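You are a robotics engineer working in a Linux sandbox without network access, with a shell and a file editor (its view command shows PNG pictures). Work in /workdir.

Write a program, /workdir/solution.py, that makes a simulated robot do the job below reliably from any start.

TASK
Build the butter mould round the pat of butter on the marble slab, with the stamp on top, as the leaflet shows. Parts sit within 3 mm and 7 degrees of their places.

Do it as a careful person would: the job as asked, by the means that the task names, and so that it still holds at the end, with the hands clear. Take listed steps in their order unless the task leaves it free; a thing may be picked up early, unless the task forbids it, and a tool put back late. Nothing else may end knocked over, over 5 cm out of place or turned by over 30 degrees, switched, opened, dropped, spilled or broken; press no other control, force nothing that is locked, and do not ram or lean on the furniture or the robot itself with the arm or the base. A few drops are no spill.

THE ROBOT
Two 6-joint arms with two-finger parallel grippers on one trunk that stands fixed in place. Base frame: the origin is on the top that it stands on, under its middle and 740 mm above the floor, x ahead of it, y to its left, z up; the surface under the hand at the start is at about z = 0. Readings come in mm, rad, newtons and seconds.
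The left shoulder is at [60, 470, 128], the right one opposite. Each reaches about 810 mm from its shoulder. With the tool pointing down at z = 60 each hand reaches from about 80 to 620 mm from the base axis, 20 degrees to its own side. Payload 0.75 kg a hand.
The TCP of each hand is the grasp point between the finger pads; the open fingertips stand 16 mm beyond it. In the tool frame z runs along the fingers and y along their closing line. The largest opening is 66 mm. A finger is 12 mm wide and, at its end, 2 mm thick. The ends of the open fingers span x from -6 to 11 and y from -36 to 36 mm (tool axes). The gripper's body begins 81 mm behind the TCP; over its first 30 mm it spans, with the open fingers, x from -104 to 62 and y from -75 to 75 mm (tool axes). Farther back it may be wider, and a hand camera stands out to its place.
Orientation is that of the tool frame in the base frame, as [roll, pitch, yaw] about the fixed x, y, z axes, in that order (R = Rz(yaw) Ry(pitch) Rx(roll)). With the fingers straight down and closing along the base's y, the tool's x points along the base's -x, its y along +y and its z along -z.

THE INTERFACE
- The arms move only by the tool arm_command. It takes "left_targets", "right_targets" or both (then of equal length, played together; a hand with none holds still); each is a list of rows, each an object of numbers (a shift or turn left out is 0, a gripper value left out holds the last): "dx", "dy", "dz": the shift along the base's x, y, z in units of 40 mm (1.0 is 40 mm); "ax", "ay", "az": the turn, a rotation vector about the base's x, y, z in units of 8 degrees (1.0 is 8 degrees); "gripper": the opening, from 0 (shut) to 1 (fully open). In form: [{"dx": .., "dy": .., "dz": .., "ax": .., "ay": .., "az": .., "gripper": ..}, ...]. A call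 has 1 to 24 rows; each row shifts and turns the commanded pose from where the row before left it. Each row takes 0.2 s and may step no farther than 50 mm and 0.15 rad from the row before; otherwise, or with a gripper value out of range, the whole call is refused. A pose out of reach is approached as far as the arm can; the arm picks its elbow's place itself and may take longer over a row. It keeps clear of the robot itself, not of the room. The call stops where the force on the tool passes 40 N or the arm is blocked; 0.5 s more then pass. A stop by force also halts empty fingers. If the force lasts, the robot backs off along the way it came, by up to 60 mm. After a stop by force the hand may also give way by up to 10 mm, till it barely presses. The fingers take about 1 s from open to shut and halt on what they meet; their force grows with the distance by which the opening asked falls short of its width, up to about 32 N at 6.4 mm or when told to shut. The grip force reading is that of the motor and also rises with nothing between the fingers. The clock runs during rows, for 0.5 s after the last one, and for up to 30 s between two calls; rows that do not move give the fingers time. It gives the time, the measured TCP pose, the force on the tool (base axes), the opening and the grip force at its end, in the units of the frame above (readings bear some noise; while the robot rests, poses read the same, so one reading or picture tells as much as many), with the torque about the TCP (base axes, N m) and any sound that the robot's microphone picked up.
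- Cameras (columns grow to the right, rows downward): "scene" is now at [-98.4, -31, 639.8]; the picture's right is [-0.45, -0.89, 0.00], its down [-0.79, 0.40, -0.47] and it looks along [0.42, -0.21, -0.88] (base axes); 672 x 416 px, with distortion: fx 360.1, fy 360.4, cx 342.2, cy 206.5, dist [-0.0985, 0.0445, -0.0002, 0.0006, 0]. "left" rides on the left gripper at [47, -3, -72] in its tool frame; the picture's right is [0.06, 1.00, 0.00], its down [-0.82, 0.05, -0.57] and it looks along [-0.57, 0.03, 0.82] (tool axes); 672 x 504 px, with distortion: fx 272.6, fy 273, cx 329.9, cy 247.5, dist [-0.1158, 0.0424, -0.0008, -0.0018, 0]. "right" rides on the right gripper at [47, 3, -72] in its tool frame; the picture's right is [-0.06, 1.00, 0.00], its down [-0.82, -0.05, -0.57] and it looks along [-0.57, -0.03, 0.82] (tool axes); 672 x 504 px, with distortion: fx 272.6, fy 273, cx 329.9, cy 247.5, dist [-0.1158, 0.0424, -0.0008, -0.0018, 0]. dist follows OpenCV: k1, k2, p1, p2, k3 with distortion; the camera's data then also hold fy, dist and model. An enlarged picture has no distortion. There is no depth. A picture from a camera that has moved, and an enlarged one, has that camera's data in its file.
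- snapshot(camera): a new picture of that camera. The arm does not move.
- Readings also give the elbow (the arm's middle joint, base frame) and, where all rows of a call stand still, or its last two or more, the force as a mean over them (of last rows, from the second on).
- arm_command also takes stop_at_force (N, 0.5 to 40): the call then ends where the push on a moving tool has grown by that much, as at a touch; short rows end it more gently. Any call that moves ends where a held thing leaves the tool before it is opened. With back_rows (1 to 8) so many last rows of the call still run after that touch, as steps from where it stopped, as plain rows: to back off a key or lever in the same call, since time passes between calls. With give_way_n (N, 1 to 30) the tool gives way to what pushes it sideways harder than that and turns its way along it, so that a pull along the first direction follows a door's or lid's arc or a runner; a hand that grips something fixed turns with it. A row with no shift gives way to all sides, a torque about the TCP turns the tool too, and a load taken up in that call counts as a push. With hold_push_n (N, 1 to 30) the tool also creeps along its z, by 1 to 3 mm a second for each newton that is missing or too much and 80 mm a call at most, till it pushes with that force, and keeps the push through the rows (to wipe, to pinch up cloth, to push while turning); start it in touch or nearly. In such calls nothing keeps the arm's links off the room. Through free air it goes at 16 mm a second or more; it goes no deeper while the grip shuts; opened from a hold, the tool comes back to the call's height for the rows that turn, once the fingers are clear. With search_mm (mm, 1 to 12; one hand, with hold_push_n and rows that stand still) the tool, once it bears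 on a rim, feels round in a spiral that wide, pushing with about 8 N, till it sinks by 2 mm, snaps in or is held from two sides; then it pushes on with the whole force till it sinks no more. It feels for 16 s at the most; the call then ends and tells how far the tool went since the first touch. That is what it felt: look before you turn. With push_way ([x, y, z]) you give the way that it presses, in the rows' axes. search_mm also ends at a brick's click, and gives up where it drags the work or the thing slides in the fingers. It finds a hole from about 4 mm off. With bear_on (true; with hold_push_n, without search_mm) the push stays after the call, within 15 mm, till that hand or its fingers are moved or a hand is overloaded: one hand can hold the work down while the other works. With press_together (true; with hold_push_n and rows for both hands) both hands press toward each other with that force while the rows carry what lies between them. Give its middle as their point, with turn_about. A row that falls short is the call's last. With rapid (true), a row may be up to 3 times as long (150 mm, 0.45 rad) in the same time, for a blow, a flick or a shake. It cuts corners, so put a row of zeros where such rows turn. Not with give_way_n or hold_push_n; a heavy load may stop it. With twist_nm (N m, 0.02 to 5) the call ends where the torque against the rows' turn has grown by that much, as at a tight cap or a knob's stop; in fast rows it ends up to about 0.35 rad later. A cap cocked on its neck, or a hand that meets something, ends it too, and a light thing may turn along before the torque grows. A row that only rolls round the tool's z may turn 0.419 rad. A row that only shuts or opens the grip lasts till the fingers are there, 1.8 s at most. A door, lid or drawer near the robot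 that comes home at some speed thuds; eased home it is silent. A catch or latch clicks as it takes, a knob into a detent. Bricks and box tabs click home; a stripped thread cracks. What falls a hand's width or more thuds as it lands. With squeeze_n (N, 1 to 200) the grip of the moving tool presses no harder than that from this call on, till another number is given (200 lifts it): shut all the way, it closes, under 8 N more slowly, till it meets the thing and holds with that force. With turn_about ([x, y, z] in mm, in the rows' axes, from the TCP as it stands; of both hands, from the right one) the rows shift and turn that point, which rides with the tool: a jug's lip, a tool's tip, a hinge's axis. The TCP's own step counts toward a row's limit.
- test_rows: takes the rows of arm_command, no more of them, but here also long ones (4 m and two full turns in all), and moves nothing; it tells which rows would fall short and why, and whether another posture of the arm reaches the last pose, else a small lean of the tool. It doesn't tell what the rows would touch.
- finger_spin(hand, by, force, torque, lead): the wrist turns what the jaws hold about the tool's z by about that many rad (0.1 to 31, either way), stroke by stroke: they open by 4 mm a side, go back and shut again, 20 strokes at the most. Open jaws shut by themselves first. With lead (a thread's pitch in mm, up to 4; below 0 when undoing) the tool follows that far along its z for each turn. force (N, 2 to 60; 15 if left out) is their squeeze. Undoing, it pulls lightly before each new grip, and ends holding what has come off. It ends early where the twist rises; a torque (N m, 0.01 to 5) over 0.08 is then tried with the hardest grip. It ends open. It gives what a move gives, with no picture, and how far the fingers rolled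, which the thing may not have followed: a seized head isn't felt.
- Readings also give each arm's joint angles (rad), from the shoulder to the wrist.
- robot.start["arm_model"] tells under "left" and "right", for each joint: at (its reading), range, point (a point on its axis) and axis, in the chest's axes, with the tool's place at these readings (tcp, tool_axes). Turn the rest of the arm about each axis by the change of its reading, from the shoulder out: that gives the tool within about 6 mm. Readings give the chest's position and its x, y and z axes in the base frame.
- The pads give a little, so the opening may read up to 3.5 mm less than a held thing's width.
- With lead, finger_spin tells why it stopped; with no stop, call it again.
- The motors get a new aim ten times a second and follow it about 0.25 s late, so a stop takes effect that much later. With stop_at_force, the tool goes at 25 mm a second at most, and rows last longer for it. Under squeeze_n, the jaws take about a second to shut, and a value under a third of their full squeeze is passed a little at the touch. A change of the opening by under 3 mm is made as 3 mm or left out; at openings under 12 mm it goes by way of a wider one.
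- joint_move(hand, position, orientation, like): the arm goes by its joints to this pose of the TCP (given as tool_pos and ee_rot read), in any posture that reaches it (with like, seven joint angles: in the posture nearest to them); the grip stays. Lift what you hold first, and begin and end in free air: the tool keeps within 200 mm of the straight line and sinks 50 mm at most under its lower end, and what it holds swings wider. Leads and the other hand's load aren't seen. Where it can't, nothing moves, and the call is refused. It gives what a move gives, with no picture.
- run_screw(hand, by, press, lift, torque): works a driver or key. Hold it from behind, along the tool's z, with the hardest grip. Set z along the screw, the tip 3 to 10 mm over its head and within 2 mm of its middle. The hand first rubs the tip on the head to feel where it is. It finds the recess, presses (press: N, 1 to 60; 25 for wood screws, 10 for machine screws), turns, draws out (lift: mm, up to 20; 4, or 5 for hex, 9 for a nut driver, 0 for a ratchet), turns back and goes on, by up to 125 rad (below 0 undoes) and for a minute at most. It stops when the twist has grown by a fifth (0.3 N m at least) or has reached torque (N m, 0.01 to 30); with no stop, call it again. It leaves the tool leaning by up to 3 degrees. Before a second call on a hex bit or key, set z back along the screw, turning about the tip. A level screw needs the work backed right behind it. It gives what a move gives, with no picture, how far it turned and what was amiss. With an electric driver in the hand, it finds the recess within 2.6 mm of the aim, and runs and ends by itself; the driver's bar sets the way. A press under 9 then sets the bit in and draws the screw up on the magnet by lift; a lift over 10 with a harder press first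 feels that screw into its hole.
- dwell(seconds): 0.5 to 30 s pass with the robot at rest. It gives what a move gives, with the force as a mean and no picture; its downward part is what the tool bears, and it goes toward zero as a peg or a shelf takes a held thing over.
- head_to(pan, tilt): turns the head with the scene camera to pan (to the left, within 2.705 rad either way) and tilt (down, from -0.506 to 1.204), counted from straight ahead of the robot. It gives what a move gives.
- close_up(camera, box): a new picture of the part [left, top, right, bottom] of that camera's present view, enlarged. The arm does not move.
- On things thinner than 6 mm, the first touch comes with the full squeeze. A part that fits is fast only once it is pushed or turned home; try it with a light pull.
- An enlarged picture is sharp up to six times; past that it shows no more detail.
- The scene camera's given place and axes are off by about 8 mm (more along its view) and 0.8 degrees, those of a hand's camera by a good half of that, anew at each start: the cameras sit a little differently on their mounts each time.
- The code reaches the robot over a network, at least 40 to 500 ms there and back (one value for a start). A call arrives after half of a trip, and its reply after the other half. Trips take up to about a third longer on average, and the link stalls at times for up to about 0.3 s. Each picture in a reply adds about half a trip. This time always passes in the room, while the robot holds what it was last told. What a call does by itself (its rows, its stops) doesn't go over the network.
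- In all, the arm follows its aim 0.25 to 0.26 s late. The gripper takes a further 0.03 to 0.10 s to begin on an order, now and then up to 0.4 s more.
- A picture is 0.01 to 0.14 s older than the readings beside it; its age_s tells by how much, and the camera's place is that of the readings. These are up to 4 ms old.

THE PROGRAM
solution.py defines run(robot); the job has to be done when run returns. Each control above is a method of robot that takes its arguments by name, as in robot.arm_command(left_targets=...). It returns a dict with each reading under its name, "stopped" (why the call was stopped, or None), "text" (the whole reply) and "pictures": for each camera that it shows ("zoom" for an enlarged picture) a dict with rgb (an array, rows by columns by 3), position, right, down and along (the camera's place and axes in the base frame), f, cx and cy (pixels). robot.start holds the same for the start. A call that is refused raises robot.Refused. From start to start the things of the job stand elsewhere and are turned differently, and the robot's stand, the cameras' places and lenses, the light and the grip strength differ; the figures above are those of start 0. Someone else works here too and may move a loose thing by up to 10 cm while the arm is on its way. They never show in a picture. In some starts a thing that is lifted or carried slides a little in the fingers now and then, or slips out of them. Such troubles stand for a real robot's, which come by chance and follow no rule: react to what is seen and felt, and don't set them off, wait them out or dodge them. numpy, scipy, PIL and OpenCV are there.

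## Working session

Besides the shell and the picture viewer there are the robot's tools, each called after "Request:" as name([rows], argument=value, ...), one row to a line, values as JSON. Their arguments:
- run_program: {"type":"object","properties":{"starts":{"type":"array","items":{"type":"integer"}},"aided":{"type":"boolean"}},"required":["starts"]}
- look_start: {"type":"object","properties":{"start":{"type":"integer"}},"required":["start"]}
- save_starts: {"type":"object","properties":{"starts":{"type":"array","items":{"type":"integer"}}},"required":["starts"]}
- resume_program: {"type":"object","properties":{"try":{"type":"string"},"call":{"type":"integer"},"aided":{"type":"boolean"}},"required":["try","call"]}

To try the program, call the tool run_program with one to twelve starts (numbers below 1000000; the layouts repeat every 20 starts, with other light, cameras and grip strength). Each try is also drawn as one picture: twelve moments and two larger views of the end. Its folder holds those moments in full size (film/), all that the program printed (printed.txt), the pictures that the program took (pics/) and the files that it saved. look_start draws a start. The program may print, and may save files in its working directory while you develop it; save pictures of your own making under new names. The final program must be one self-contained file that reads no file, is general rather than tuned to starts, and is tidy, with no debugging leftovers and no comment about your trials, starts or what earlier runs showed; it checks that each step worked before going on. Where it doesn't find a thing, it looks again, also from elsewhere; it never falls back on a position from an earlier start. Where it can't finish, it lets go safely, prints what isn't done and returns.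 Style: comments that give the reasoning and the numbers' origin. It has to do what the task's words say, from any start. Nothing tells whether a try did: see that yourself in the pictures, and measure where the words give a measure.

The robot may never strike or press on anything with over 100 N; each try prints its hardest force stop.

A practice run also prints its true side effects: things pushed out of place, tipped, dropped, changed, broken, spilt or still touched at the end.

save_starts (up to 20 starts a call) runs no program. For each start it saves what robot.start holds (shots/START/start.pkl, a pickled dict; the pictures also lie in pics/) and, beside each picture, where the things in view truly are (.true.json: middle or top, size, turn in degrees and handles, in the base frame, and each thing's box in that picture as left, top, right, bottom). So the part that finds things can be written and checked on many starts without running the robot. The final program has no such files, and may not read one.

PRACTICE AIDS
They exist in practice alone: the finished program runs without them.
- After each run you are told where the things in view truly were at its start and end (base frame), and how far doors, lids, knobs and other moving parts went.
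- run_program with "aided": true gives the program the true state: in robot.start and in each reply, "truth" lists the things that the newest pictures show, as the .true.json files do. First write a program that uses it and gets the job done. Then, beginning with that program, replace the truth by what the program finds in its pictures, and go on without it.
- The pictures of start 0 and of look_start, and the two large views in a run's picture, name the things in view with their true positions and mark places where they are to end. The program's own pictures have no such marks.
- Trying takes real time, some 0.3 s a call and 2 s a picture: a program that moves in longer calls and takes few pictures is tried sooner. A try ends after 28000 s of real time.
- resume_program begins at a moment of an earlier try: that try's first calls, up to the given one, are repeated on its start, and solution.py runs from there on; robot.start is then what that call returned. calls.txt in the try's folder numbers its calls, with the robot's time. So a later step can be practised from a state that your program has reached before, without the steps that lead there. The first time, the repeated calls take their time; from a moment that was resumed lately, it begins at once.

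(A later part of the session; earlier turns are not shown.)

Request:
run_program(starts=[41,42,43,44,45,46], aided=true)

```text
start 41: the program ran to its end; ended at 880 s after 664 calls; force stops 0; side effects: none; picture: runs/023_start41/film.png
truly, at the start (base frame, mm): grooved marble slab middle [231.0, -95.0, 12.0], turned -91.0 degrees; long mould side middle [185.0, -309.0, 39.0], turned -88.0 degrees; short mould end middle [161.0, 120.0, 41.0], turned -100.0 degrees; long mould side middle [241.0, -307.0, 39.0], turned -88.0 degrees; short mould end middle [152.0, 67.0, 41.0], turned -100.0 degrees; pat of butter middle [304.0, 139.0, 22.0], turned -72.0 degrees; butter stamp middle [351.0, -147.0, 28.0], turned -80.0 degrees; butter dish middle [304.0, 139.0, 6.0], turned -76.0 degrees; leaflet middle [530.0, -184.0, 133.0], turned -96.0 degrees; long slotted block middle [213.0, -308.0, 10.0], turned -88.0 degrees; small slotted block middle [157.0, 94.0, 10.0], turned -100.0 degrees
truly, at the end (base frame, mm): grooved marble slab middle [231.0, -95.0, 12.0], turned -91.0 degrees; long mould side middle [262.0, -95.0, 45.0], turned 89.0 degrees; short mould end middle [241.0, 323.0, 28.0], turned -94.0 degrees; long mould side middle [201.0, -95.0, 45.0], turned -91.0 degrees; short mould end middle [231.0, -140.0, 57.0], turned -90.0 degrees; pat of butter middle [232.0, -95.0, 42.0], turned -91.0 degrees; butter stamp middle [351.0, -147.0, 28.0], turned -80.0 degrees; long slotted block middle [209.0, -309.0, 10.0], turned -88.0 degrees; butter dish middle [304.0, 139.0, 6.0], turned -76.0 degrees; leaflet middle [530.0, -184.0, 133.0], turned -96.0 degrees; small slotted block middle [157.0, 94.0, 10.0], turned -100.0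 degrees
Looking again: SABOTAGE: dropped
Looking again: the short end has come down on something
Looking again: the short end has come down on something
Looking again: the left arm stopped: stopped in row 6 (left hand): the held thing left the tool; the commanded pose is now the measured one
Looking again: the left arm stopped: left hand out of reach, approached as far as the arm can
Looking again: the left arm stopped: left hand out of reach, approached as far as the arm can
Looking again: the left arm stopped: left hand out of reach, approached as far as the arm can
Looking again: the left arm stopped: left hand out of reach, approached as far as the arm can
Looking again: the left arm stopped: left hand out of reach, approached as far as the arm can
Looking again: the left arm stopped: left hand out of reach, approached as far as the arm can
Looking again: the left arm stopped: left hand out of reach, approached as far as the arm can
Looking again: the left arm stopped: left hand out of reach, approached as far as the arm can
Looking again: the left arm stopped: left hand out of reach, approached as far as the arm can
Looking again: the left arm stopped: left hand out of reach, approached as far as the arm can
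Looking again: the left arm stopped: left hand out of reach, approached as far as the arm can
Looking again: the left arm stopped: left hand out of reach, approached as far as the arm can
Looking again: the left arm stopped: left hand out of reach, approached as far as the arm can
Looking again: the left arm stopped: left hand out of reach, approached as far as the arm can
Looking again: the left arm stopped: left hand out of reach, approached as far as the arm can
Looking again: the left arm stopped: left hand out of reach, approached as far as the arm can
Not finished.  Not in place: short end, stamp
1026.2147963047028

start 42: the program ran to its end; ended at 492 s after 366 calls; force stops 0; side effects: none; picture: runs/023_start42/film.png
truly, at the start (base frame, mm): grooved marble slab middle [287.0, -38.0, 12.0], turned 163.0 degrees; long mould side middle [381.0, -289.0, 39.0], turned -80.0 degrees; short mould end middle [167.0, 147.0, 41.0], turned -51.0 degrees; long mould side middle [436.0, -279.0, 39.0], turned -80.0 degrees; short mould end middle [201.0, 105.0, 41.0], turned -51.0 degrees; pat of butter middle [446.0, 146.0, 22.0], turned -82.0 degrees; butter stamp middle [76.0, -152.0, 28.0], turned 32.0 degrees; butter dish middle [446.0, 146.0, 6.0], turned -86.0 degrees; small slotted block middle [184.0, 126.0, 10.0], turned -51.0 degrees; long slotted block middle [408.0, -284.0, 10.0], turned -80.0 degrees; leaflet middle [618.0, -146.0, 133.0], turned -92.0 degrees
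truly, at the end (base frame, mm): grooved marble slab middle [287.0, -38.0, 12.0], turned 163.0 degrees; long mould side middle [279.0, -68.0, 45.0], turned -17.0 degrees; short mould end middle [244.0, -25.0, 57.0], turned 164.0 degrees; long mould side middle [296.0, -9.0, 45.0], turned 163.0 degrees; short mould end middle [330.0, -53.0, 57.0], turned -16.0 degrees; pat of butter middle [286.0, -39.0, 42.0], turned -17.0 degrees; butter stamp middle [287.0, -39.0, 88.0], turned -17.0 degrees; long slotted block middle [403.0, -285.0, 10.0], turned -80.0 degrees; small slotted block middle [183.0, 127.0, 10.0], turned -51.0 degrees; butter dish middle [446.0, 146.0, 6.0], turned -86.0 degrees; leaflet middle [618.0, -146.0, 133.0], turned -92.0 degrees
Looking again: SABOTAGE: dropped
Looking again: the left arm stopped: stopped in row 9 (left hand): the held thing left the tool; the commanded pose is now the measured one
The mould is built.
628.7995522022247

start 43: the program ran to its end; ended at 495 s after 375 calls; force stops 0; side effects: none; picture: runs/023_start43/film.png
truly, at the start (base frame, mm): grooved marble slab middle [219.0, 13.0, 12.0], turned -84.0 degrees; long mould side middle [354.0, -116.0, 39.0], turned -59.0 degrees; short mould end middle [177.0, 226.0, 41.0], turned -79.0 degrees; long mould side middle [402.0, -87.0, 39.0], turned -59.0 degrees; short mould end middle [187.0, 173.0, 41.0], turned -79.0 degrees; pat of butter middle [373.0, 209.0, 22.0], turned -106.0 degrees; butter stamp middle [155.0, -205.0, 28.0], turned 103.0 degrees; long slotted block middle [378.0, -101.0, 10.0], turned -59.0 degrees; leaflet middle [585.0, -36.0, 133.0], turned -98.0 degrees; small slotted block middle [182.0, 200.0, 10.0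], turned -79.0 degrees; butter dish middle [373.0, 209.0, 6.0], turned -110.0 degrees
truly, at the end (base frame, mm): grooved marble slab middle [219.0, 13.0, 12.0], turned -84.0 degrees; long mould side middle [250.0, 16.0, 45.0], turned 96.0 degrees; short mould end middle [214.0, 57.0, 57.0], turned -83.0 degrees; long mould side middle [189.0, 9.0, 45.0], turned -84.0 degrees; short mould end middle [225.0, -32.0, 57.0], turned -83.0 degrees; pat of butter middle [220.0, 13.0, 42.0], turned -84.0 degrees; butter stamp middle [219.0, 11.0, 88.0], turned 97.0 degrees; butter dish middle [373.0, 209.0, 6.0], turned -110.0 degrees; small slotted block middle [181.0, 205.0, 10.0], turned -79.0 degrees; long slotted block middle [377.0, -102.0, 10.0], turned -59.0 degrees
Looking again: SABOTAGE: dropped
Looking again: the left arm stopped: stopped in row 7 (left hand): the held thing left the tool; the commanded pose is now the measured one
The mould is built.
634.6934888362885

start 44: the program ran to its end; ended at 578 s after 363 calls; force stops 0; side effects: none; picture: runs/023_start44/film.png
truly, at the start (base frame, mm): grooved marble slab middle [209.0, -59.0, 12.0], turned -31.0 degrees; long mould side middle [234.0, -259.0, 39.0], turned -94.0 degrees; short mould end middle [177.0, 193.0, 41.0], turned -78.0 degrees; long mould side middle [289.0, -263.0, 39.0], turned -94.0 degrees; short mould end middle [188.0, 140.0, 41.0], turned -78.0 degrees; pat of butter middle [298.0, 159.0, 22.0], turned -71.0 degrees; butter stamp middle [118.0, -232.0, 28.0], turned -32.0 degrees; butter dish middle [298.0, 159.0, 6.0], turned -75.0 degrees; small slotted block middle [183.0, 167.0, 10.0], turned -78.0 degrees; long slotted block middle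 [262.0, -261.0, 10.0], turned -94.0 degrees; leaflet middle [524.0, 18.0, 133.0], turned -99.0 degrees
truly, at the end (base frame, mm): grooved marble slab middle [209.0, -59.0, 12.0], turned -31.0 degrees; long mould side middle [224.0, -33.0, 45.0], turned 149.0 degrees; short mould end middle [170.0, -37.0, 57.0], turned -31.0 degrees; long mould side middle [193.0, -85.0, 45.0], turned -31.0 degrees; short mould end middle [248.0, -82.0, 57.0], turned 150.0 degrees; pat of butter middle [209.0, -60.0, 42.0], turned 150.0 degrees; butter stamp middle [209.0, -60.0, 88.0], turned -31.0 degrees; long slotted block middle [261.0, -261.0, 10.0], turned -95.0 degrees; butter dish middle [298.0, 159.0, 6.0], turned -75.0 degrees; small slotted block middle [182.0, 168.0, 10.0], turned -78.0 degrees
Looking again: SABOTAGE: dropped
The mould is built.
692.725875377655

start 45: the program ran to its end; ended at 749 s after 487 calls; force stops 0; side effects: none; picture: runs/023_start45/film.png
truly, at the start (base frame, mm): grooved marble slab middle [159.0, 62.0, 12.0], turned -86.0 degrees; long mould side middle [201.0, -136.0, 39.0], turned -103.0 degrees; short mould end middle [36.0, 189.0, 41.0], turned -99.0 degrees; long mould side middle [256.0, -149.0, 39.0], turned -103.0 degrees; short mould end middle [28.0, 136.0, 41.0], turned -99.0 degrees; pat of butter middle [291.0, 240.0, 22.0], turned -85.0 degrees; butter stamp middle [46.0, -109.0, 28.0], turned -92.0 degrees; butter dish middle [291.0, 240.0, 6.0], turned -89.0 degrees; long slotted block middle [229.0, -142.0, 10.0], turned -103.0 degrees
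truly, at the end (base frame, mm): grooved marble slab middle [159.0, 62.0, 12.0], turned -86.0 degrees; long mould side middle [128.0, 59.0, 45.0], turned -86.0 degrees; short mould end middle [163.0, 17.0, 57.0], turned 93.0 degrees; long mould side middle [189.0, 63.0, 45.0], turned 94.0 degrees; short mould end middle [156.0, 106.0, 57.0], turned -87.0 degrees; pat of butter middle [159.0, 62.0, 42.0], turned -85.0 degrees; butter stamp middle [158.0, 62.0, 88.0], turned -87.0 degrees; butter dish middle [291.0, 240.0, 6.0], turned -89.0 degrees; long slotted block middle [228.0, -142.0, 10.0], turned -103.0 degrees; small slotted block middle [32.0, 163.0, 10.0], turned -99.0 degrees
Looking again: SABOTAGE: dropped
Looking again: not seen where expected: long block
Looking again: the short end does not go all the way down
Looking again: the right arm stopped: stopped in row 7 (right hand): the held thing left the tool; the commanded pose is now the measured one
The mould is built.
918.4669153690338

start 46: the program ran to its end; ended at 461 s after 334 calls; force stops 0; side effects: none; picture: runs/023_start46/film.png
truly, at the start (base frame, mm): grooved marble slab middle [207.0, -8.0, 12.0], turned -81.0 degrees; long mould side middle [245.0, -209.0, 39.0], turned -106.0 degrees; short mould end middle [41.0, 157.0, 41.0], turned -108.0 degrees; long mould side middle [298.0, -225.0, 39.0], turned -106.0 degrees; short mould end middle [24.0, 105.0, 41.0], turned -108.0 degrees; pat of butter middle [248.0, 202.0, 22.0], turned -104.0 degrees; butter stamp middle [30.0, -120.0, 28.0], turned 176.0 degrees; leaflet middle [467.0, -92.0, 133.0], turned -92.0 degrees; long slotted block middle [271.0, -217.0, 10.0], turned -106.0 degrees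; butter dish middle [248.0, 202.0, 6.0], turned -108.0 degrees; small slotted block middle [32.0, 131.0, 10.0], turned -108.0 degrees
truly, at the end (base frame, mm): grooved marble slab middle [207.0, -8.0, 12.0], turned -81.0 degrees; long mould side middle [177.0, -13.0, 45.0], turned -81.0 degrees; short mould end middle [200.0, 37.0, 57.0], turned -81.0 degrees; long mould side middle [237.0, -3.0, 45.0], turned 99.0 degrees; short mould end middle [215.0, -52.0, 57.0], turned -81.0 degrees; pat of butter middle [206.0, -7.0, 42.0], turned -80.0 degrees; butter stamp middle [207.0, -7.0, 88.0], turned 98.0 degrees; long slotted block middle [270.0, -218.0, 10.0], turned -107.0 degrees; butter dish middle [248.0, 202.0, 6.0], turned -108.0 degrees; leaflet middle [467.0, -92.0, 133.0], turned -92.0 degrees; small slotted block middle [32.0, 131.0, 10.0], turned -108.0 degrees
Looking again: SABOTAGE: dropped
The mould is built.
592.0564618110657
```

```bash
cd /workdir && ls runs | tail -20 && df -h . | tail -1 && python3 /tmp/score.py 023; grep -E "PLAN|PUT|SETBACK|SABOTAGE|AGAIN|ABSENT|search|inspect|guess|marks|gripped|in hand" runs/023_start41/log.txt | cut -c1-220 | head -150
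```

```text
019_start7
019_start9
020_start15
020_start3
020_start6
020_start9
021_start15
021_start3
021_start6
021_start9
022_start21
022_start22
022_start27
022_start30
023_start41
023_start42
023_start43
023_start44
023_start45
023_start46
/dev/vda        252G   15G   67G  18% /
023_start41 665 butter:1.0/0 stamp:- side+:0.7/0 side-:0.7/0 end+:0.8/1 end-:73.1/1 again 0 absent 0 setb 20
023_start42 367 butter:1.4/0 stamp:1.0/0 side+:1.2/0 side-:0.2/0 end+:0.2/1 end-:1.8/1 again 0 absent 0 setb 2
023_start43 376 butter:1.0/0 stamp:2.0/1 side+:0.7/0 side-:0.9/0 end+:1.3/1 end-:0.8/1 again 0 absent 0 setb 2
023_start44 364 butter:1.0/1 stamp:1.0/0 side+:0.7/0 side-:0.3/0 end+:0.5/1 end-:1.3/0 again 0 absent 1 setb 1
023_start45 488 butter:0.0/1 stamp:1.0/1 side+:1.2/0 side-:1.0/0 end+:0.9/1 end-:0.9/1 again 0 absent 2 setb 4
023_start46 335 butter:1.4/1 stamp:1.0/1 side+:0.3/0 side-:0.3/0 end+:1.1/0 end-:0.6/0 again 0 absent 0 setb 1
[0] SABOTAGE planned for picks [2]
[15] marks [-3.43  6.15]
[15] marks [-2.79  5.47]
[15] PLAN pat of butter left 1.4 True 45 [231.07 -96.25  23.99] 
[30] gripped 43.5 3.4
[33] in hand [ 1.19  0.28 -0.44 -0.31  1.8  -0.45]
[33] PLAN pat of butter left 0.9 True 45 [231.04 -95.7   23.99] held
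[51] PUT pat of butter [ 0.47 -0.85  0.2   0.32 -0.09  0.59] pat [ 0.47 -0.85 24.2 ]
[51] PLAN long side right 0.4 True 11 [200.43 -95.61  14.01] 
[64] gripped 9.9 29.5
[67] in hand [ 0.52  0.11  1.04  0.26  0.06 -0.07]
[67] PLAN long side right 0.4 True 11 [200.58 -96.    14.  ] held
[67] SABOTAGE long side move 2 row 7 of 15
[70] SETBACK SABOTAGE: dropped
[78] marks [ 6.15 -3.63]
[78] search long side [ 141.35 -252.01   20.  ] right
[82] guess [ 142.77 -248.     16.64] 118.5
[82] guess [ 143.84 -248.97   14.71] 89.0
[82] guess [ 133.96 -282.97   78.22] -0.5
[82] guess [ 119.74 -276.35   68.85] 1.5
[82] guess [ 142.79 -248.05   16.54] 117.0
[82] guess [ 142.77 -248.     16.65] 118.5
[82] guess [ 142.75 -247.98   16.68] 120.0
[82] guess [ 142.68 -247.93   16.85] 121.5
[82] marks [-4.83 -1.15 -4.2   8.17]
[83] PLAN long side right 0.2 True 11 [200.64 -95.64  14.02] 
[95] gripped 9.9 28.8
[98] in hand [ 0.41 -0.01 -0.57 -0.67 -0.04 -0.13]
[98] PLAN long side right 0.2 True 11 [200.17 -95.71  14.03] held
[129] PUT long side [ 0.52  0.28 -0.07 -0.14  0.09  0.07] pat [ 0.53 -0.79 24.24]
[129] PLAN long side right 5.3 False 62.0 [357.55 -49.35 109.23] 
[144] gripped 60.9 28.4
[147] in hand [ 1.13 -0.05 -0.5  -0.32  0.08  0.45]
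[147] PLAN long side left 4.2 False 11 [354.68 -48.14 110.07] 
[162] gripped 9.9 29.1
[168] in hand [ 1.24 -0.15  0.08 -0.02 -0.74  0.37]
[168] PLAN long side left 2.0 False 11 [250.  30.   0.] held
[184] PLAN long side right 0.6 True 11 [261.45 -96.82  14.13] 
[199] gripped 9.9 29.2
[202] in hand [-0.23  0.33 -1.42  0.67  1.52  0.05]
[202] PLAN long side right 0.1 True 11 [261.43 -96.79  14.13] held
[234] PUT long side [-0.58 -0.04  0.07  0.15  0.    0.27] pat [ 0.07 -0.18 23.86]
[234] PLAN short end right 0.6 True 8 [ 230.03 -141.17   24.11] 
[247] gripped 7.0 29.3
[250] in hand [-0.59  0.12 -1.08  0.28 -0.1  -0.18]
[250] PLAN short end right 0.1 True 8 [ 230.3  -141.02   24.1 ] held
[282] PUT short end [-0.32 -0.42 -0.03 -0.01 -0.09  0.47] pat [ 0.02  0.39 24.5 ]
[282] PLAN short end left 1.0 True 8 [231.79 -51.2   24.19] 
[296] gripped 7.0 28.3
[299] in hand [ 0.65 -0.05  0.36 -0.15  0.48  0.07]
[299] PLAN short end left 0.8 True 8 [231.35 -51.19  24.19] held
[330] SETBACK the short end has come down on something
[336] guess [288.95 256.85 215.27] 7.0
[336] guess [288.68 257.42 212.73] 5.5
[336] guess [277.67 258.93 204.5 ] 65.0
[336] guess [283.02 262.66 197.78] 74.0
[336] guess [283.02 262.67 197.77] 74.0
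[336] guess [283.02 262.67 197.77] 74.0
[336] guess [283.02 262.67 197.78] 74.0
[336] guess [283.01 262.66 197.78] 74.0
[336] guess [283.03 262.67 197.76] 74.0
[336] guess [283.03 262.67 197.76] 74.0
[336] guess [277.58 260.82 201.42] 4.0
[336] guess [270.54 263.26 200.92] -13.0
[336] guess [271.57 258.36 209.76] -14.5
[336] inspect [-3.3   0.77  5.05  0.35 -1.84 -0.39]
[342] PLAN short end left 0.9 True 8 [231.55 -51.27  24.2 ] held
[373] SETBACK the short end has come down on something
[379] guess [286.8  257.42 200.68] 8.0
[379] guess [283.56 260.01 199.01] 7.0
[379] guess [279.88 263.58 185.32] 77.0
[379] guess [279.43 263.26 185.92] 73.5
[379] guess [279.91 263.59 185.29] 75.0
[379] guess [279.44 263.26 185.91] 73.5
[379] guess [279.45 263.27 185.9 ] 73.5
[379] guess [279.92 263.6  185.28] 73.5
[379] guess [279.45 263.27 185.9 ] 73.5
[379] guess [279.45 263.27 185.9 ] 73.5
[379] guess [279.45 263.27 185.9 ] 73.5
[379] guess [279.43 263.26 185.92] 71.0
[379] guess [259.66 256.86 203.11] -31.5
[379] inspect [-3.05  0.94  8.45  0.84  2.4  -0.28]
[385] PLAN short end left 0.6 False 8 [220.  30.   0.] held
[386] SETBACK the left arm stopped: stopped in row 6 (left hand): the held thing left the tool; the commanded pose is now the measured one
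[393] search short end [245.02 328.93  20.  ] left
[397] guess [241.26 322.48  27.49] 85.0
[397] guess [232.16 313.85  43.88] 33.0
[397] guess [232.87 314.5   42.61] 30.5
[397] guess [243.59 319.94  26.44] 40.5
[397] guess [241.27 322.49  27.48] 85.0
[397] guess [206.89 289.79  90.31] 35.0
[397] guess [207.46 290.39  89.17] 36.0
[397] guess [226.52 311.17  51.95] 25.5
[398] PLAN short end left 4.7 True 8 [231.51 -51.25  24.26] 
[406] SETBACK the left arm stopped: left hand out of reach, approached as far as the arm can
[415] PLAN short end left 4.8 True 8 [231.49 -51.24  24.28] 
[423] SETBACK the left arm stopped: left hand out of reach, approached as far as the arm can
[432] PLAN short end left 4.8 True 8 [231.48 -51.24  24.3 ] 
[440] SETBACK the left arm stopped: left hand out of reach, approached as far as the arm can
[449] PLAN short end left 4.8 True 8 [231.48 -51.24  24.32] 
[457] SETBACK the left arm stopped: left hand out of reach, approached as far as the arm can
[466] PLAN short end left 4.8 True 8 [231.46 -51.23  24.34] 
[474] SETBACK the left arm stopped: left hand out of reach, approached as far as the arm can
[483] PLAN short end left 4.8 True 8 [231.45 -51.23  24.35] 
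[491] SETBACK the left arm stopped: left hand out of reach, approached as far as the arm can
[500] PLAN short end left 4.8 True 8 [231.45 -51.23  24.37] 
[508] SETBACK the left arm stopped: left hand out of reach, approached as far as the arm can
[517] PLAN short end left 4.8 True 8 [231.44 -51.22  24.39] 
[525] SETBACK the left arm stopped: left hand out of reach, approached as far as the arm can
[534] PLAN short end left 4.8 True 8 [231.43 -51.22  24.4 ] 
[542] SETBACK the left arm stopped: left hand out of reach, approached as far as the arm can
[551] PLAN short end left 4.8 True 8 [231.42 -51.22  24.41] 
[559] SETBACK the left arm stopped: left hand out of reach, approached as far as the arm can
[568] PLAN short end left 4.8 True 8 [231.41 -51.22  24.43] 
[576] SETBACK the left arm stopped: left hand out of reach, approached as far as the arm can
[585] PLAN short end left 4.8 True 8 [231.41 -51.21  24.44] 
[593] SETBACK the left arm stopped: left hand out of reach, approached as far as the arm can
[602] PLAN short end left 4.8 True 8 [231.4  -51.21  24.46] 
[610] SETBACK the left arm stopped: left hand out of reach, approached as far as the arm can
[619] PLAN short end left 4.7 True 8 [231.4  -51.21  24.47] 
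[627] SETBACK the left arm stopped: left hand out of reach, approached as far as the arm can
[636] PLAN short end left 4.7 True 8 [231.39 -51.21  24.48] 
[644] SETBACK the left arm stopped: left hand out of reach, approached as far as the arm can
[653] PLAN short end left 4.7 True 8 [231.38 -51.21  24.49] 
[661] SETBACK the left arm stopped: left hand out of reach, approached as far as the arm can
```

```bash
cd /workdir && wc -l dev/*.py && cat dev/i_job.py
```

```text
    70 dev/a_geom.py
   175 dev/b_shapes.py
    11 dev/build.py
   323 dev/c_fit.py
    63 dev/calib.py
    44 dev/d_kin.py
    34 dev/dbg.py
    28 dev/devbug.py
   192 dev/e_find.py
   201 dev/f_arm.py
   339 dev/g_world.py
   265 dev/h_plan.py
   538 dev/i_job.py
     8 dev/mont.py
    29 dev/rec.py
    30 dev/sabotage.py
    31 dev/states.py
    13 dev/stub.py
    38 dev/xlib.py
  2432 total
from h_plan import *
# ======================================================================
# The job
# ======================================================================
IN_DEGREES = np.array([1, 1, 1, DEG, DEG, DEG])


def askew(shift, degrees=(0, 0, 0), pivot=(0, 0, 0)):
    """A pose near a thing's place: turned about one of its points, then shifted."""
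    return pose(np.add(shift, pivot), np.multiply(degrees, DEG)) @ pose(np.negative(pivot))


def within_reach(arm, T):
    """T, drawn toward the shoulder as far as is needed."""
    inward = unit(arm.joints.shoulder[:2] - T[:2, 3])
    poses = [flat(*pull * inward) @ T for pull in range(0, 200, 5)]
    return next((P for P in poses if arm.angles(P)[2] > LOWEST[2]), poses[-1])


def within(T, aim, close):
    """T is nearer to the aim than 'close': mm along, and degrees about, the aim's axes."""
    return bool(np.all(np.abs(offset(aim, T) / IN_DEGREES) < close))


Stage = namedtuple("Stage", "past_x past_y depth roll pitch axis need", defaults=(None, None))


class Entry:
    """A way into an opening that is tighter than the arm can aim.

    The part is tilted so that one corner leads.  That corner goes below the rim short of the walls, and
    is then drawn up to them, which lines up all the rest.  All is in the frame of the part's place;
    'play' is the way from there to these walls.  Each stage aims the corner so far past the walls and
    below the rim, at a roll and pitch (degrees).  The first stage hovers and the second dips.  Where the
    walls are felt for, a stage has worked if it gets to the one along 'axis', and deeper than 'need'.
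    """

    def __init__(self, rim, corner, play, *stages):
        self.rim, self.corner, self.play, self.stages = rim, corner, np.array(play), [Stage(*s) for s in stages]
        self.toward = np.sign(self.play)

    def at(self, stage):
        shift = self.play + self.toward * stage[:2]
        return askew((*shift, self.rim - stage.depth), (stage.roll, stage.pitch, 0), self.corner)

    def hover(self, **changes):
        return self.at(self.stages[0]._replace(**changes))

    def progress(self, T):
        """For a part at T: how far it is past the walls at the level of the rim, and how deep its corner is."""
        corner = apply(T, self.corner)
        depth = self.rim - corner[2]
        return (corner[:2] + max(depth, 0) * T[:2, 2] - self.corner[:2] - self.play) * self.toward, depth


# A groove leaves a side 1 mm each way along it and 0.3 mm across.  The side leans away from the pat, and
# at 11 degrees both of its lower edges are in from a depth of 2.1 mm on.  They are rounded, so a hard
# push against the wall would only ride them up the rim.
GROOVE_ENTRIES = {end: Entry(10, (64 * end, -5.5, 0), (end, -0.3),
                             (-6, -1.5, -5, 11, 6 * end), (-6, -1.3, 4, 11, 6 * end), (-6, -0.3, 5, 11, 6 * end, 1, 2.9),
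                             (1.5, 0, 6.5, 0, 6 * end, 0, 3), (1, 0, 8.5, 0, 1.2 * end, 0, 1.8)) for end in (-1, 1)}
# An end's other corner passes the rim at a depth of 9.8 mm, on a straight way down.  It then has 2.5 mm to
# spare, and the side at the leading corner can lean away by as much again.
NOTCH_ENTRY = Entry(52, (0, 28.2, 0), (0, 0.8), (0, -2.2, -5, -10, 0), (0, -2.2, 4.5, -10, 0), (0, 0, 4.5, -10, 0),
                    (0, 0, 15, -10, 0), (0, -0.8, 28, 0, 0), (0, -0.8, 47, 0, 0))
# The stamp passes the tops of the ends first, and those of the sides 14 mm lower.
STAMP_ENTRIES = (Entry(30, (40, 0, 0), (1, 0), (-3, 0, -5, 0, 5), (-3, 0, 3, 0, 5), (0, 0, 3, 0, 5), (-0.3, 0, 8, 0, 1)),
                 Entry(16, (0, 24, 0), (0, 1), (0, -2, -4, -6, 0), (0, -2, 2.5, -6, 0), (0, 0, 2.5, -6, 0), (0, 0, 9, -4, 0)))


# One step of the leaflet: its parts; their places in the slab's frame, each in all its ways round; the poses
# on the way in; the method that puts a part there; and how near (mm) it has to be seen to count as in place.
Step = namedtuple("Step", "parts places passes put limit")


def both_ways(T):
    return [T, T @ FLIP]


class Job:
    MOST_PICKS = 30     # six parts, and spare tries for each

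    def __init__(self, robot):
        self.world = w = World(robot)
        self.picks = 0
        # The slab's top is at 24, its grooves are 10 deep, the pat is 36 high, and the notches are 90 apart.
        # The task's 3 mm get a margin for the measurement, and more for the pat, which the boards may nudge.
        self.steps = [
            Step([w.pat], [both_ways(flat(0, 0, 24))], [flat(0, 0, 30)], self.put_pat, 2.1),
            Step(w.sides, [[turn @ flat(0, -30.5, 14)] for turn in (HERE, FLIP)],
                 [entry.hover() for entry in GROOVE_ENTRIES.values()] + [flat(0, 0, 54)], self.put_side, 2.6),
            Step(w.ends, [both_ways(flat(x, 0, 24)) for x in (-45, 45)], [NOTCH_ENTRY.hover()], self.put_end, 2.6),
            Step([w.stamp], [both_ways(flat(0, 0, 60))], [entry.hover() for entry in STAMP_ENTRIES], self.put_stamp, 2.6)]

    # ---------------------------------------------------------------- moving
    def travel(self, arm, T):
        arm.swing(route(self.world, arm, within_reach(arm, T), arm.width))

    def park(self, arm, x=290, y=400):
        """Take a hand out to its own side, where it hides nothing from the head."""
        T = flat(x, y * arm.side, 230, -0.3 * arm.side) @ DOWN
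        if np.linalg.norm(arm.hand.T[:3, 3] - T[:3, 3]) > 40:
            self.travel(arm, T)

    def steer(self, arm, body, aim, focus, close):
        """Move and look until the body (the hand, or something that rides on it) is within 'close' of aim().

        Each move scatters by a millimetre or two.  The readings are right over such short ways, so they
        serve for the corrections between the pictures.
        """
        for _ in range(3):
            for _ in range(4):
                arm.move(aim() @ inv(body.place) @ arm.hand.T)
                DEBUG.say("    move", offset(aim(), body.place) / IN_DEGREES, arm.upthrust)
                if arm.upthrust > 6:
                    raise Setback(f"the {body.name} has come down on something")
                if within(body.place, aim(), close):
                    break
            self.world.look(arm, focus)
            DEBUG.say("steer", offset(aim(), body.place) / IN_DEGREES)
            if within(body.place, aim(), 1.25 * np.array(close)):
                return
        if not within(body.place, aim(), 3 * np.array(close)):
            raise Setback(f"the {body.name} does not get to where it should")

    def approach(self, plan):
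        T = plan.thing.T @ plan.grip
        self.travel(plan.arm, backed(T, height_over(plan.thing, T) + 55))
        plan.arm.grip(plan.hold.opening)
        self.world.look(plan.arm, [plan.thing])

    def take_hold(self, plan):
        """From above the thing: come down round it, and grip it."""
        arm, thing, hold = plan.arm, plan.thing, plan.hold
        self.picks += 1
        over = height_over(thing, thing.T @ plan.grip)
        # Fingers that barely span the thing stop once more, just above it.
        stops = [(over + 17, (4, 3, 6, 2, 3, 2))] + [(over + 4, (3, 0.9, 2, 1, 2, 1))] * int(hold.opening < hold.width + 14)
        for height, close in stops + [(0, (2.5, 1.3, 1.6, 1, 2, 1))]:
            self.steer(arm, arm.hand, lambda: backed(thing.T @ plan.grip, height), [thing], close)
        arm.ease()
        arm.grip(0, squeeze_n=hold.squeeze)
        DEBUG.say("gripped", arm.width, DEBUG.robot.last[arm.name + "_grip_force"])
        if not hold.width - 4.5 < arm.width < hold.width + 2:
            arm.grip(hold.opening)
            raise Setback(f"the fingers did not close on the {thing.name}")
        if not thing.held:
            thing.haunts = [thing.T]
        # The fingers have drawn it to their middle.
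        aside = offset(arm.hand.T, thing.T @ plan.grip)[1]
        thing.T = flat(*-aside * arm.hand.T[:3, 1]) @ thing.T
        arm.load, arm.hold, arm.troubles = thing, hold, 0
        thing.put(arm.hand, HELD)

    def pick(self, plan):
        world, arm, thing = self.world, plan.arm, plan.thing
        self.take_hold(plan)
        for rider in world.group(thing)[1:]:
            rider.put(None, ON_TABLE)
        lifts = (dz for dz in np.arange(ABOVE, 90, 5)
                 if clearance([Body("load", thing.shape, raised(thing.T, dz))], world.besides(thing)) > 8)
        arm.move(raised(arm.hand.T, next(lifts, 90)))
        world.look(arm, [thing])
        DEBUG.say("in hand", offset(plan.grip, inv(thing.T) @ arm.hand.T) / IN_DEGREES)

    def hand_over(self, giver, plan):
        """One hand holds the thing out at the plan's goal, and the other takes it from there."""
        self.park(plan.arm)
        self.bring(giver, plan.goal, [plan.thing])
        self.approach(plan)
        self.take_hold(plan)
        giver.load = None
        giver.ease()
        giver.grip(giver.hold.opening)
        giver.move(giver.hand.T @ flat(0, 0, -height_over(plan.thing, giver.hand.T) - 40))
        self.park(giver)
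        self.world.look(plan.arm, [plan.thing])
        DEBUG.say("in hand", offset(plan.grip, inv(plan.thing.T) @ plan.arm.hand.T) / IN_DEGREES)

    def let_go(self, arm, base, rest):
        """Open the fingers a little, and leave straight upward.  'rest' is where the load will settle, if known."""
        thing, arm.load = arm.load, None
        if rest is None:
            thing.put(base, LOOSE)
        elif base is None:
            thing.put(None, ON_TABLE)
        else:
            thing.put(base, SEATED, inv(base.T) @ rest)
        thing.T = thing.T if rest is None else rest
        arm.grip(min(arm.width + 14, FULL_OPENING))
        arm.move(within_reach(arm, backed(arm.hand.T, height_over(thing, arm.hand.T) + 28)))
        self.world.look(arm, [thing])

    def bring(self, arm, T, focus):
        self.travel(arm, T @ inv(arm.load.T) @ arm.hand.T)
        self.world.look(arm, focus)

    def push(self, arm, T, speed=12):
        """Aim the load at T, whatever it meets on the way: the soft joints give, at 1 to 3 N a mm."""
        arm.move(T @ inv(arm.load.T) @ arm.hand.T, speed, touching=True)

    def set_down(self, arm, place, base, close):
        """Stand the load gently on a level top, within 'close' of place()."""
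        thing, focus = arm.load, [arm.load] + [base] * (base is not None)
        # Its foot is a level frame under its middle, whichever way up it is to stand.
        under = flat(*apply(place(), thing.shape.middle)[:2], apply(place(), thing.shape.corners)[:, 2].min())
        foot = Body(thing.name, parent=thing, mount=inv(place()) @ under)

        def spot(height=0):
            return raised(place(), height) @ foot.mount

        self.bring(arm, raised(place(), 45), focus)
        self.steer(arm, foot, lambda: spot(14), focus, (3, 3, 4, 1.5, 1.5, 2))
        for leniency in (1, 1, 1.2, 1.5, 2):
            self.steer(arm, foot, lambda: spot(4), focus, (close, close, 2, 1, 1, close))
            self.push(arm, raised(place(), 0.3))
            if offset(spot(), foot.place)[2] > 1.8:
                self.push(arm, raised(place(), -1.2))
            self.world.look(arm, focus)
            DEBUG.say("down", offset(spot(), foot.place) / IN_DEGREES, DEBUG.force(arm))
            if within(foot.place, spot(), leniency * np.array((close, close, 2.2, 2, 2, 2 * close))):
                break
            arm.move(raised(arm.hand.T, 4))
        else:
            raise Setback(f"the {thing.name} does not come to stand")
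        x, y, _, _, _, yaw = offset(spot(), foot.place)
        self.let_go(arm, base, spot() @ flat(x, y, 0, yaw) @ inv(foot.mount))

    def put_aside(self, arm):
        """Put the load down on a free spot by feel alone; where it then lies has to be found out."""
        world, thing = self.world, arm.load
        plan = self.relay(thing)
        lowest = apply(thing.T, thing.shape.corners)[:, 2].min()
        as_it_hangs = flat(*free_spots(world, thing)[0][:2, 3] - thing.middle[:2], -lowest) @ arm.hand.T
        T = within_reach(arm, plan.goal @ plan.grip if plan else as_it_hangs)
        self.travel(arm, raised(T, 60))
        with contextlib.suppress(Setback):      # the touch ends the move
            arm.move(raised(T, -5), 20, stop_at_force=6)
        self.count_as_lost(arm)
        arm.grip(min(arm.hold.width + 20, FULL_OPENING))
        arm.move(within_reach(arm, raised(arm.hand.T, 90)))

    def count_as_lost(self, arm):
        self.world.lost.add(arm.load)
        arm.load.put(None, LOOSE)
        arm.load = None

    def feel_in(self, arm, place, entry):
        """Go through an entry's stages.  Where friction holds the corner back, the aim moves on.

        The wall counts as reached from 1.9 mm short of it to 1 mm past it, for the play and the measurement.
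        """
        thing, extra = arm.load, np.zeros(3)
        foot = thing.shape.corners[thing.shape.corners[:, 2] == 0]
        self.push(arm, place() @ entry.at(entry.stages[1]))
        for stage in entry.stages[2:]:
            for _ in range(4):
                self.push(arm, place() @ flat(*extra) @ entry.at(stage), 8)
                self.world.look(arm, [thing, self.world.slab])
                T = inv(place()) @ thing.T
                pasts, depth = entry.progress(T)
                past, last = pasts[stage.axis], stage is entry.stages[-1]
                if past > 1.2 and depth < 0.5:
                    DEBUG.say("entry on rim", pasts, depth)
                    return False        # it stands on the rim, beyond the opening
                depth = entry.rim - apply(T, foot)[:, 2].max() if last else depth
                DEBUG.say("entry", entry.stages.index(stage), offset(place(), thing.T) / IN_DEGREES, "past", pasts, "depth", round(depth, 1), extra)
                if depth > stage.need and (last or -1.9 < past < 1.0):
                    break
                extra[stage.axis] += np.clip(1.3 * (-0.5 - past), -2.5, 2.5) * entry.toward[stage.axis]
                extra[2] -= 1.0 * (depth <= stage.need)
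            else:
                return False
            extra *= (0.5, 0.5, 0)
        return True

    def thread_in(self, arm, place, entry):
        """Go through an entry's stages by sight, where the walls give way to the least touch.

        Little of the load shows against the boards, so it is taken to stay as it sits in the fingers.
        """
        arm.load.put(arm.hand, FIRM, arm.load.rest if arm.load.leeway is FIRM else arm.load.seat)
        for stage in entry.stages:
            DEBUG.say("stage", stage[:5])
            self.steer(arm, arm.load, lambda: place() @ entry.at(stage), [arm.load, self.world.slab], (1.3, 1.1, 2, 1.2, 1.2, 0.8))

    def seat(self, arm, place):
        """Push a board down the last millimetres, farther each time that the joints lag, and let go once it is home."""
        thing, aim = arm.load, -1.5
        for _ in range(4):
            self.push(arm, raised(place(), aim), 20)
            self.world.look(arm, [thing, self.world.slab])
            DEBUG.say("seat", aim, offset(place(), thing.T) / IN_DEGREES, DEBUG.force(arm), arm.width)
            height = offset(place(), thing.T)[2]
            if height < 1.5:
                arm.ease()
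                return self.let_go(arm, self.world.slab, place())
            if arm.upthrust > 14:
                break
            aim -= np.clip(height, 2.5, 4)
        raise Setback(f"the {thing.name} does not go all the way down")

    # ---------------------------------------------------------------- the steps
    def put_pat(self, arm, place):
        self.set_down(arm, lambda: self.world.slab.T @ place, self.world.slab, 1.1)

    def put_side(self, arm, place):
        world, side, focus = self.world, arm.load, [arm.load, self.world.slab]
        # Both sides go toward the same end of their grooves, the one that the pat is nearer to.
        first = next((b for b in world.sides if b.on is world.slab), world.pat)
        end = np.copysign(1, offset(world.slab.T @ place, first.T)[0])
        entry = GROOVE_ENTRIES[end]
        self.bring(arm, world.slab.T @ place @ flat(0, -8, 70), focus)
        # It comes down beside the pat, which stands 36 mm high, well to the outside.
        self.steer(arm, side, lambda: world.slab.T @ place @ entry.hover(past_y=4, depth=-9), focus, (3, 2.5, 4, 2, 2, 1))
        for _ in range(5):
            self.steer(arm, side, lambda: world.slab.T @ place @ entry.hover(), focus, (1.5, 1.1, 2, 1, 1, 0.6))
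            if self.feel_in(arm, lambda: world.slab.T @ place, entry):
                return self.seat(arm, lambda: world.slab.T @ place @ flat(0.8 * end, 0))
            DEBUG.say("AGAIN")
            arm.move(raised(arm.hand.T, 9))
            world.look(arm, focus)
        raise Setback("the long side does not go into its groove")

    def notch_line(self, place):
        """An end's place, set in line with the two notches as they now stand.

        It stays over the slab's middle line: the sides may lean, but right themselves.
        """
        T = self.world.slab.T @ place
        notches = [min((apply(inv(T) @ b.T, (x, 3.5, 40)) for x in (-45, 45)), key=lambda p: abs(p[0]))
                   for b in self.world.sides]
        a, b = sorted(notches, key=lambda p: p[1])
        return T @ flat((a + b)[0] / 2, 0, 0, -np.arctan2(*(b - a)[:2]))

    def put_end(self, arm, place):
        self.bring(arm, raised(self.notch_line(place), 85), [arm.load, self.world.slab])
        self.thread_in(arm, lambda: self.notch_line(place), NOTCH_ENTRY)
        self.seat(arm, lambda: self.notch_line(place))

    def cavity(self, place):
        """The stamp's place, set right between the two ends as they now stand."""
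        T = self.world.slab.T @ place
        return T @ flat(np.mean([apply(inv(T) @ b.T, (0, 0, 62))[0] for b in self.world.ends]), 0)

    def put_stamp(self, arm, place):
        stamp, slab = arm.load, self.world.slab
        self.bring(arm, raised(self.cavity(place), 65), [stamp, slab])
        for entry in STAMP_ENTRIES:
            self.thread_in(arm, lambda: self.cavity(place), entry)
        # It ends over the slab's middle, so that no side stays leaning, and is let go just short of the pat.
        self.steer(arm, stamp, lambda: raised(slab.T @ place, 3), [stamp, slab], (1.4, 1.1, 1.8, 2, 2, 1.5))
        x, y, _, _, _, yaw = offset(slab.T @ place, stamp.T)
        arm.ease()
        self.let_go(arm, slab, slab.T @ place @ flat(x, y, 0, yaw))

    # ---------------------------------------------------------------- the order of work
    def sits(self, thing, ways, limit):
        """The thing's middle is within 'limit' mm of its place, and it is turned by less than 5 degrees."""
        if thing in self.world.lost or thing.held:
            return False
        middle = pose(thing.shape.middle)
        misses = [offset(self.world.slab.T @ place @ middle, thing.T @ middle) / IN_DEGREES for place in ways]
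        return any(np.linalg.norm(m[:3]) < limit and np.linalg.norm(m[3:]) < 5 for m in misses)

    def to_do(self):
        """The first unfinished step, with only its loose parts and its empty places.

        A part that later ones enclose is partly hidden, but cannot stray far, so more is allowed for it.
        """
        first, enclosed = None, False
        for step in reversed(self.steps):
            limit = 3.2 if enclosed else step.limit
            empty = [ways for ways in step.places if not any(self.sits(b, ways, limit) for b in step.parts)]
            if empty:
                loose = [b for b in step.parts if not any(self.sits(b, ways, limit) for ways in step.places)]
                first = step._replace(parts=loose, places=empty)
            enclosed = enclosed or len(empty) < len(step.places)
        return first

    def goals(self, places):
        return [self.world.slab.T @ place for ways in places for place in ways]

    def relay(self, thing, places=None):
        own = next(step for step in self.steps if thing in step.parts)
        return plan_relay(self.world, thing, self.goals(places or own.places), own.passes)

    def detour(self, thing, places=None):
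        return self.relay(thing, places) or plan_handover(self.world, thing)

    def choose(self, step):
        """The next move.  What is in a hand comes first, and then what is in the way on the slab, from the top down.

        Otherwise the step's parts are paired with its places so that their moves are easiest in all.
        """
        world, holder, best = self.world, self.world.holder, None
        later = self.steps[[s.put for s in self.steps].index(step.put) + 1:]
        in_the_way = [b for s in [step] + later for b in s.parts if world.over_slab(b)]
        first = holder.load if holder else in_the_way[-1] if in_the_way else None
        # A grip that has twice been no good is given up for a fresh one.
        if first and (first not in step.parts or world.missing or (holder and holder.troubles > 1)):
            return self.detour(first)
        if world.missing:
            raise Setback("not found: " + ", ".join(b.name for b in world.missing))
        for order in itertools.permutations(step.parts):
            pairs = [(plan_move(world, thing, self.goals([ways]), step.passes), thing, ways)
                     for thing, ways in zip(order, step.places)]
            costs = [plan.cost if plan else 20 for plan, _, _ in pairs]
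            if best is None or sum(costs) < best[0]:
                best = sum(costs), pairs[order.index(first) if first else int(np.argmin(costs))]
        plan, thing, ways = best[1]
        return plan or self.detour(thing, [ways])

    def work(self):
        """Pick and place until the leaflet's steps are done, as far as the hands' cameras show."""
        world = self.world
        while step := self.to_do():
            plan = self.choose(step)
            if plan is None:
                raise Setback(f"no arm can bring the {step.parts[0].name}")
            arm, thing, place = plan.arm, plan.thing, inv(world.slab.T) @ plan.goal
            DEBUG.say("PLAN", thing.name, arm.name, round(plan.cost, 1), plan.direct, plan.hold.width, plan.goal[:3, 3], "held" if arm.load else "")
            if arm.load is None and self.picks >= self.MOST_PICKS:
                raise Setback("too many tries")
            if arm.load is None and thing.held:
                self.hand_over(world.holder, plan)
            elif arm.load is None:
                self.park(world.other(arm))
                self.approach(plan)
                still = self.to_do()        # the closer look may show that the part sits well after all
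                if still and still.parts == step.parts:
                    self.pick(plan)
            elif plan.direct:
                thing.haunts = thing.haunts[:1] + [plan.goal]
                step.put(arm, place)
                DEBUG.say("PUT", thing.name, offset(world.slab.T @ place, thing.T) / IN_DEGREES, "pat", offset(world.slab.T, world.pat.T)[:3])
            else:
                on_slab = apply(plan.goal, thing.shape.corners)[:, 2].min() > 12
                self.set_down(arm, lambda: plan.goal, world.slab if on_slab else None, 3)
                if world.missing:
                    return

    # ---------------------------------------------------------------- taking stock
    def stand_back(self):
        """Lift the hands clear of the things, with whatever they still hold."""
        reply = self.world.robot.dwell(seconds=2.0)     # fingers that have lost their load get time to shut
        for arm in self.world.arms:
            arm.take(reply)
            arm.troubles += 1
            if arm.slipped:
                self.count_as_lost(arm)
            if arm.hand.T[2, 3] < 170:
                arm.move(within_reach(arm, backed(arm.hand.T, min(70, 180 - arm.hand.T[2, 3]))))

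    def viewpoint(self, spot):
        """An empty hand, and a pose for it well above all parts, from which its camera looks down on a spot."""
        options = []
        for arm, back in itertools.product(self.world.arms, (30, 80, 130)):
            way = unit(spot[:2] - arm.joints.shoulder[:2])
            T = within_reach(arm, flat(*spot[:2] - back * way, 190, np.arctan2(way[1], way[0])) @ DOWN)
            if arm.load is None and arm.reaches(T) and clearance(hand_at(T, FULL_OPENING), self.world.besides(None)) > 25:
                options.append((strain(arm, T) + np.linalg.norm(spot[:2] - T[:2, 3]) / 40, arm, T))
        return min(options, key=lambda option: option[0])[1:] if options else (None, None)

    def search(self, thing):
        """Look for a part, from the head and from a hand, wherever its colour shows, and where it has lately been."""
        world, last = self.world, thing.middle
        spots = sorted(stray_spots(world.overview, thing.shape, world.bodies), key=lambda s: np.linalg.norm(s - last))
        for spot in [last] + [T[:3, 3] for T in thing.haunts]:
            spots += [spot] * all(np.linalg.norm((s - spot)[:2]) > 50 for s in spots)
        for spot in spots:
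            arm, T = self.viewpoint(spot)
            DEBUG.say("search", thing.name, spot, arm and arm.name)
            if arm is not None:
                self.park(world.other(arm))
                self.travel(arm, T)
                arm.grip(FULL_OPENING)
                found = world.recognise(thing, arm, spot)
                self.park(arm)
                if found:
                    return

    def take_stock(self):
        """Find out how everything stands.  For what doesn't show, the head turns and the hands stand elsewhere."""
        world = self.world
        self.stand_back()
        if holder := world.holder:
            self.park(holder, 280, 260)
            world.inspect(holder)
            if holder.troubles > 2:
                self.put_aside(holder)
        for pan, parking in ((0, (290, 400)), (0.4, (230, 300)), (-0.4, (300, 470))):
            for arm in world.arms:
                self.park(arm, *parking)
                if not arm.located and arm.load is None:
                    arm.grip(FULL_OPENING)
                    world.locate_camera(arm)
            world.aim_head(pan)
            world.survey()
            for thing in world.missing if world.surveyed and world.slab not in world.lost else []:
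                self.search(thing)
            if not world.missing and all(arm.located for arm in world.arms):
                break
        world.surveyed = True
        if pan:
            world.aim_head(0)
        if world.slab in world.lost:
            raise Setback("the slab is not to be seen")

    def give_up(self):
        """Put down what is still held, take the hands clear, and say what is left to do."""
        with contextlib.suppress(Setback):
            self.stand_back()
        for arm in self.world.arms:
            with contextlib.suppress(Setback):
                if arm.load is not None:
                    self.put_aside(arm)
                self.park(arm)
        loose = [b.name for step in self.steps for b in step.parts if not any(self.sits(b, w, 3) for w in step.places)]
        print("Not finished.  Not in place:", ", ".join(loose) or "none seen, but the last check failed")


def run(robot):
    job, troubles = Job(robot), []
    for _ in range(20):     # rounds of looking and working; two are enough if nothing goes wrong
        try:
            job.take_stock()
            if job.to_do() is None:
                print("The mould is built.")
                return
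            job.work()
        except (Setback, robot.Refused, np.linalg.LinAlgError) as trouble:
            print("Looking again:", trouble)
            DEBUG.say("SETBACK", trouble)
            troubles.append((str(trouble), job.picks))
            if troubles.count(troubles[-1]) > 4:        # the same again and again, with nothing done between
                break
    job.give_up()
```

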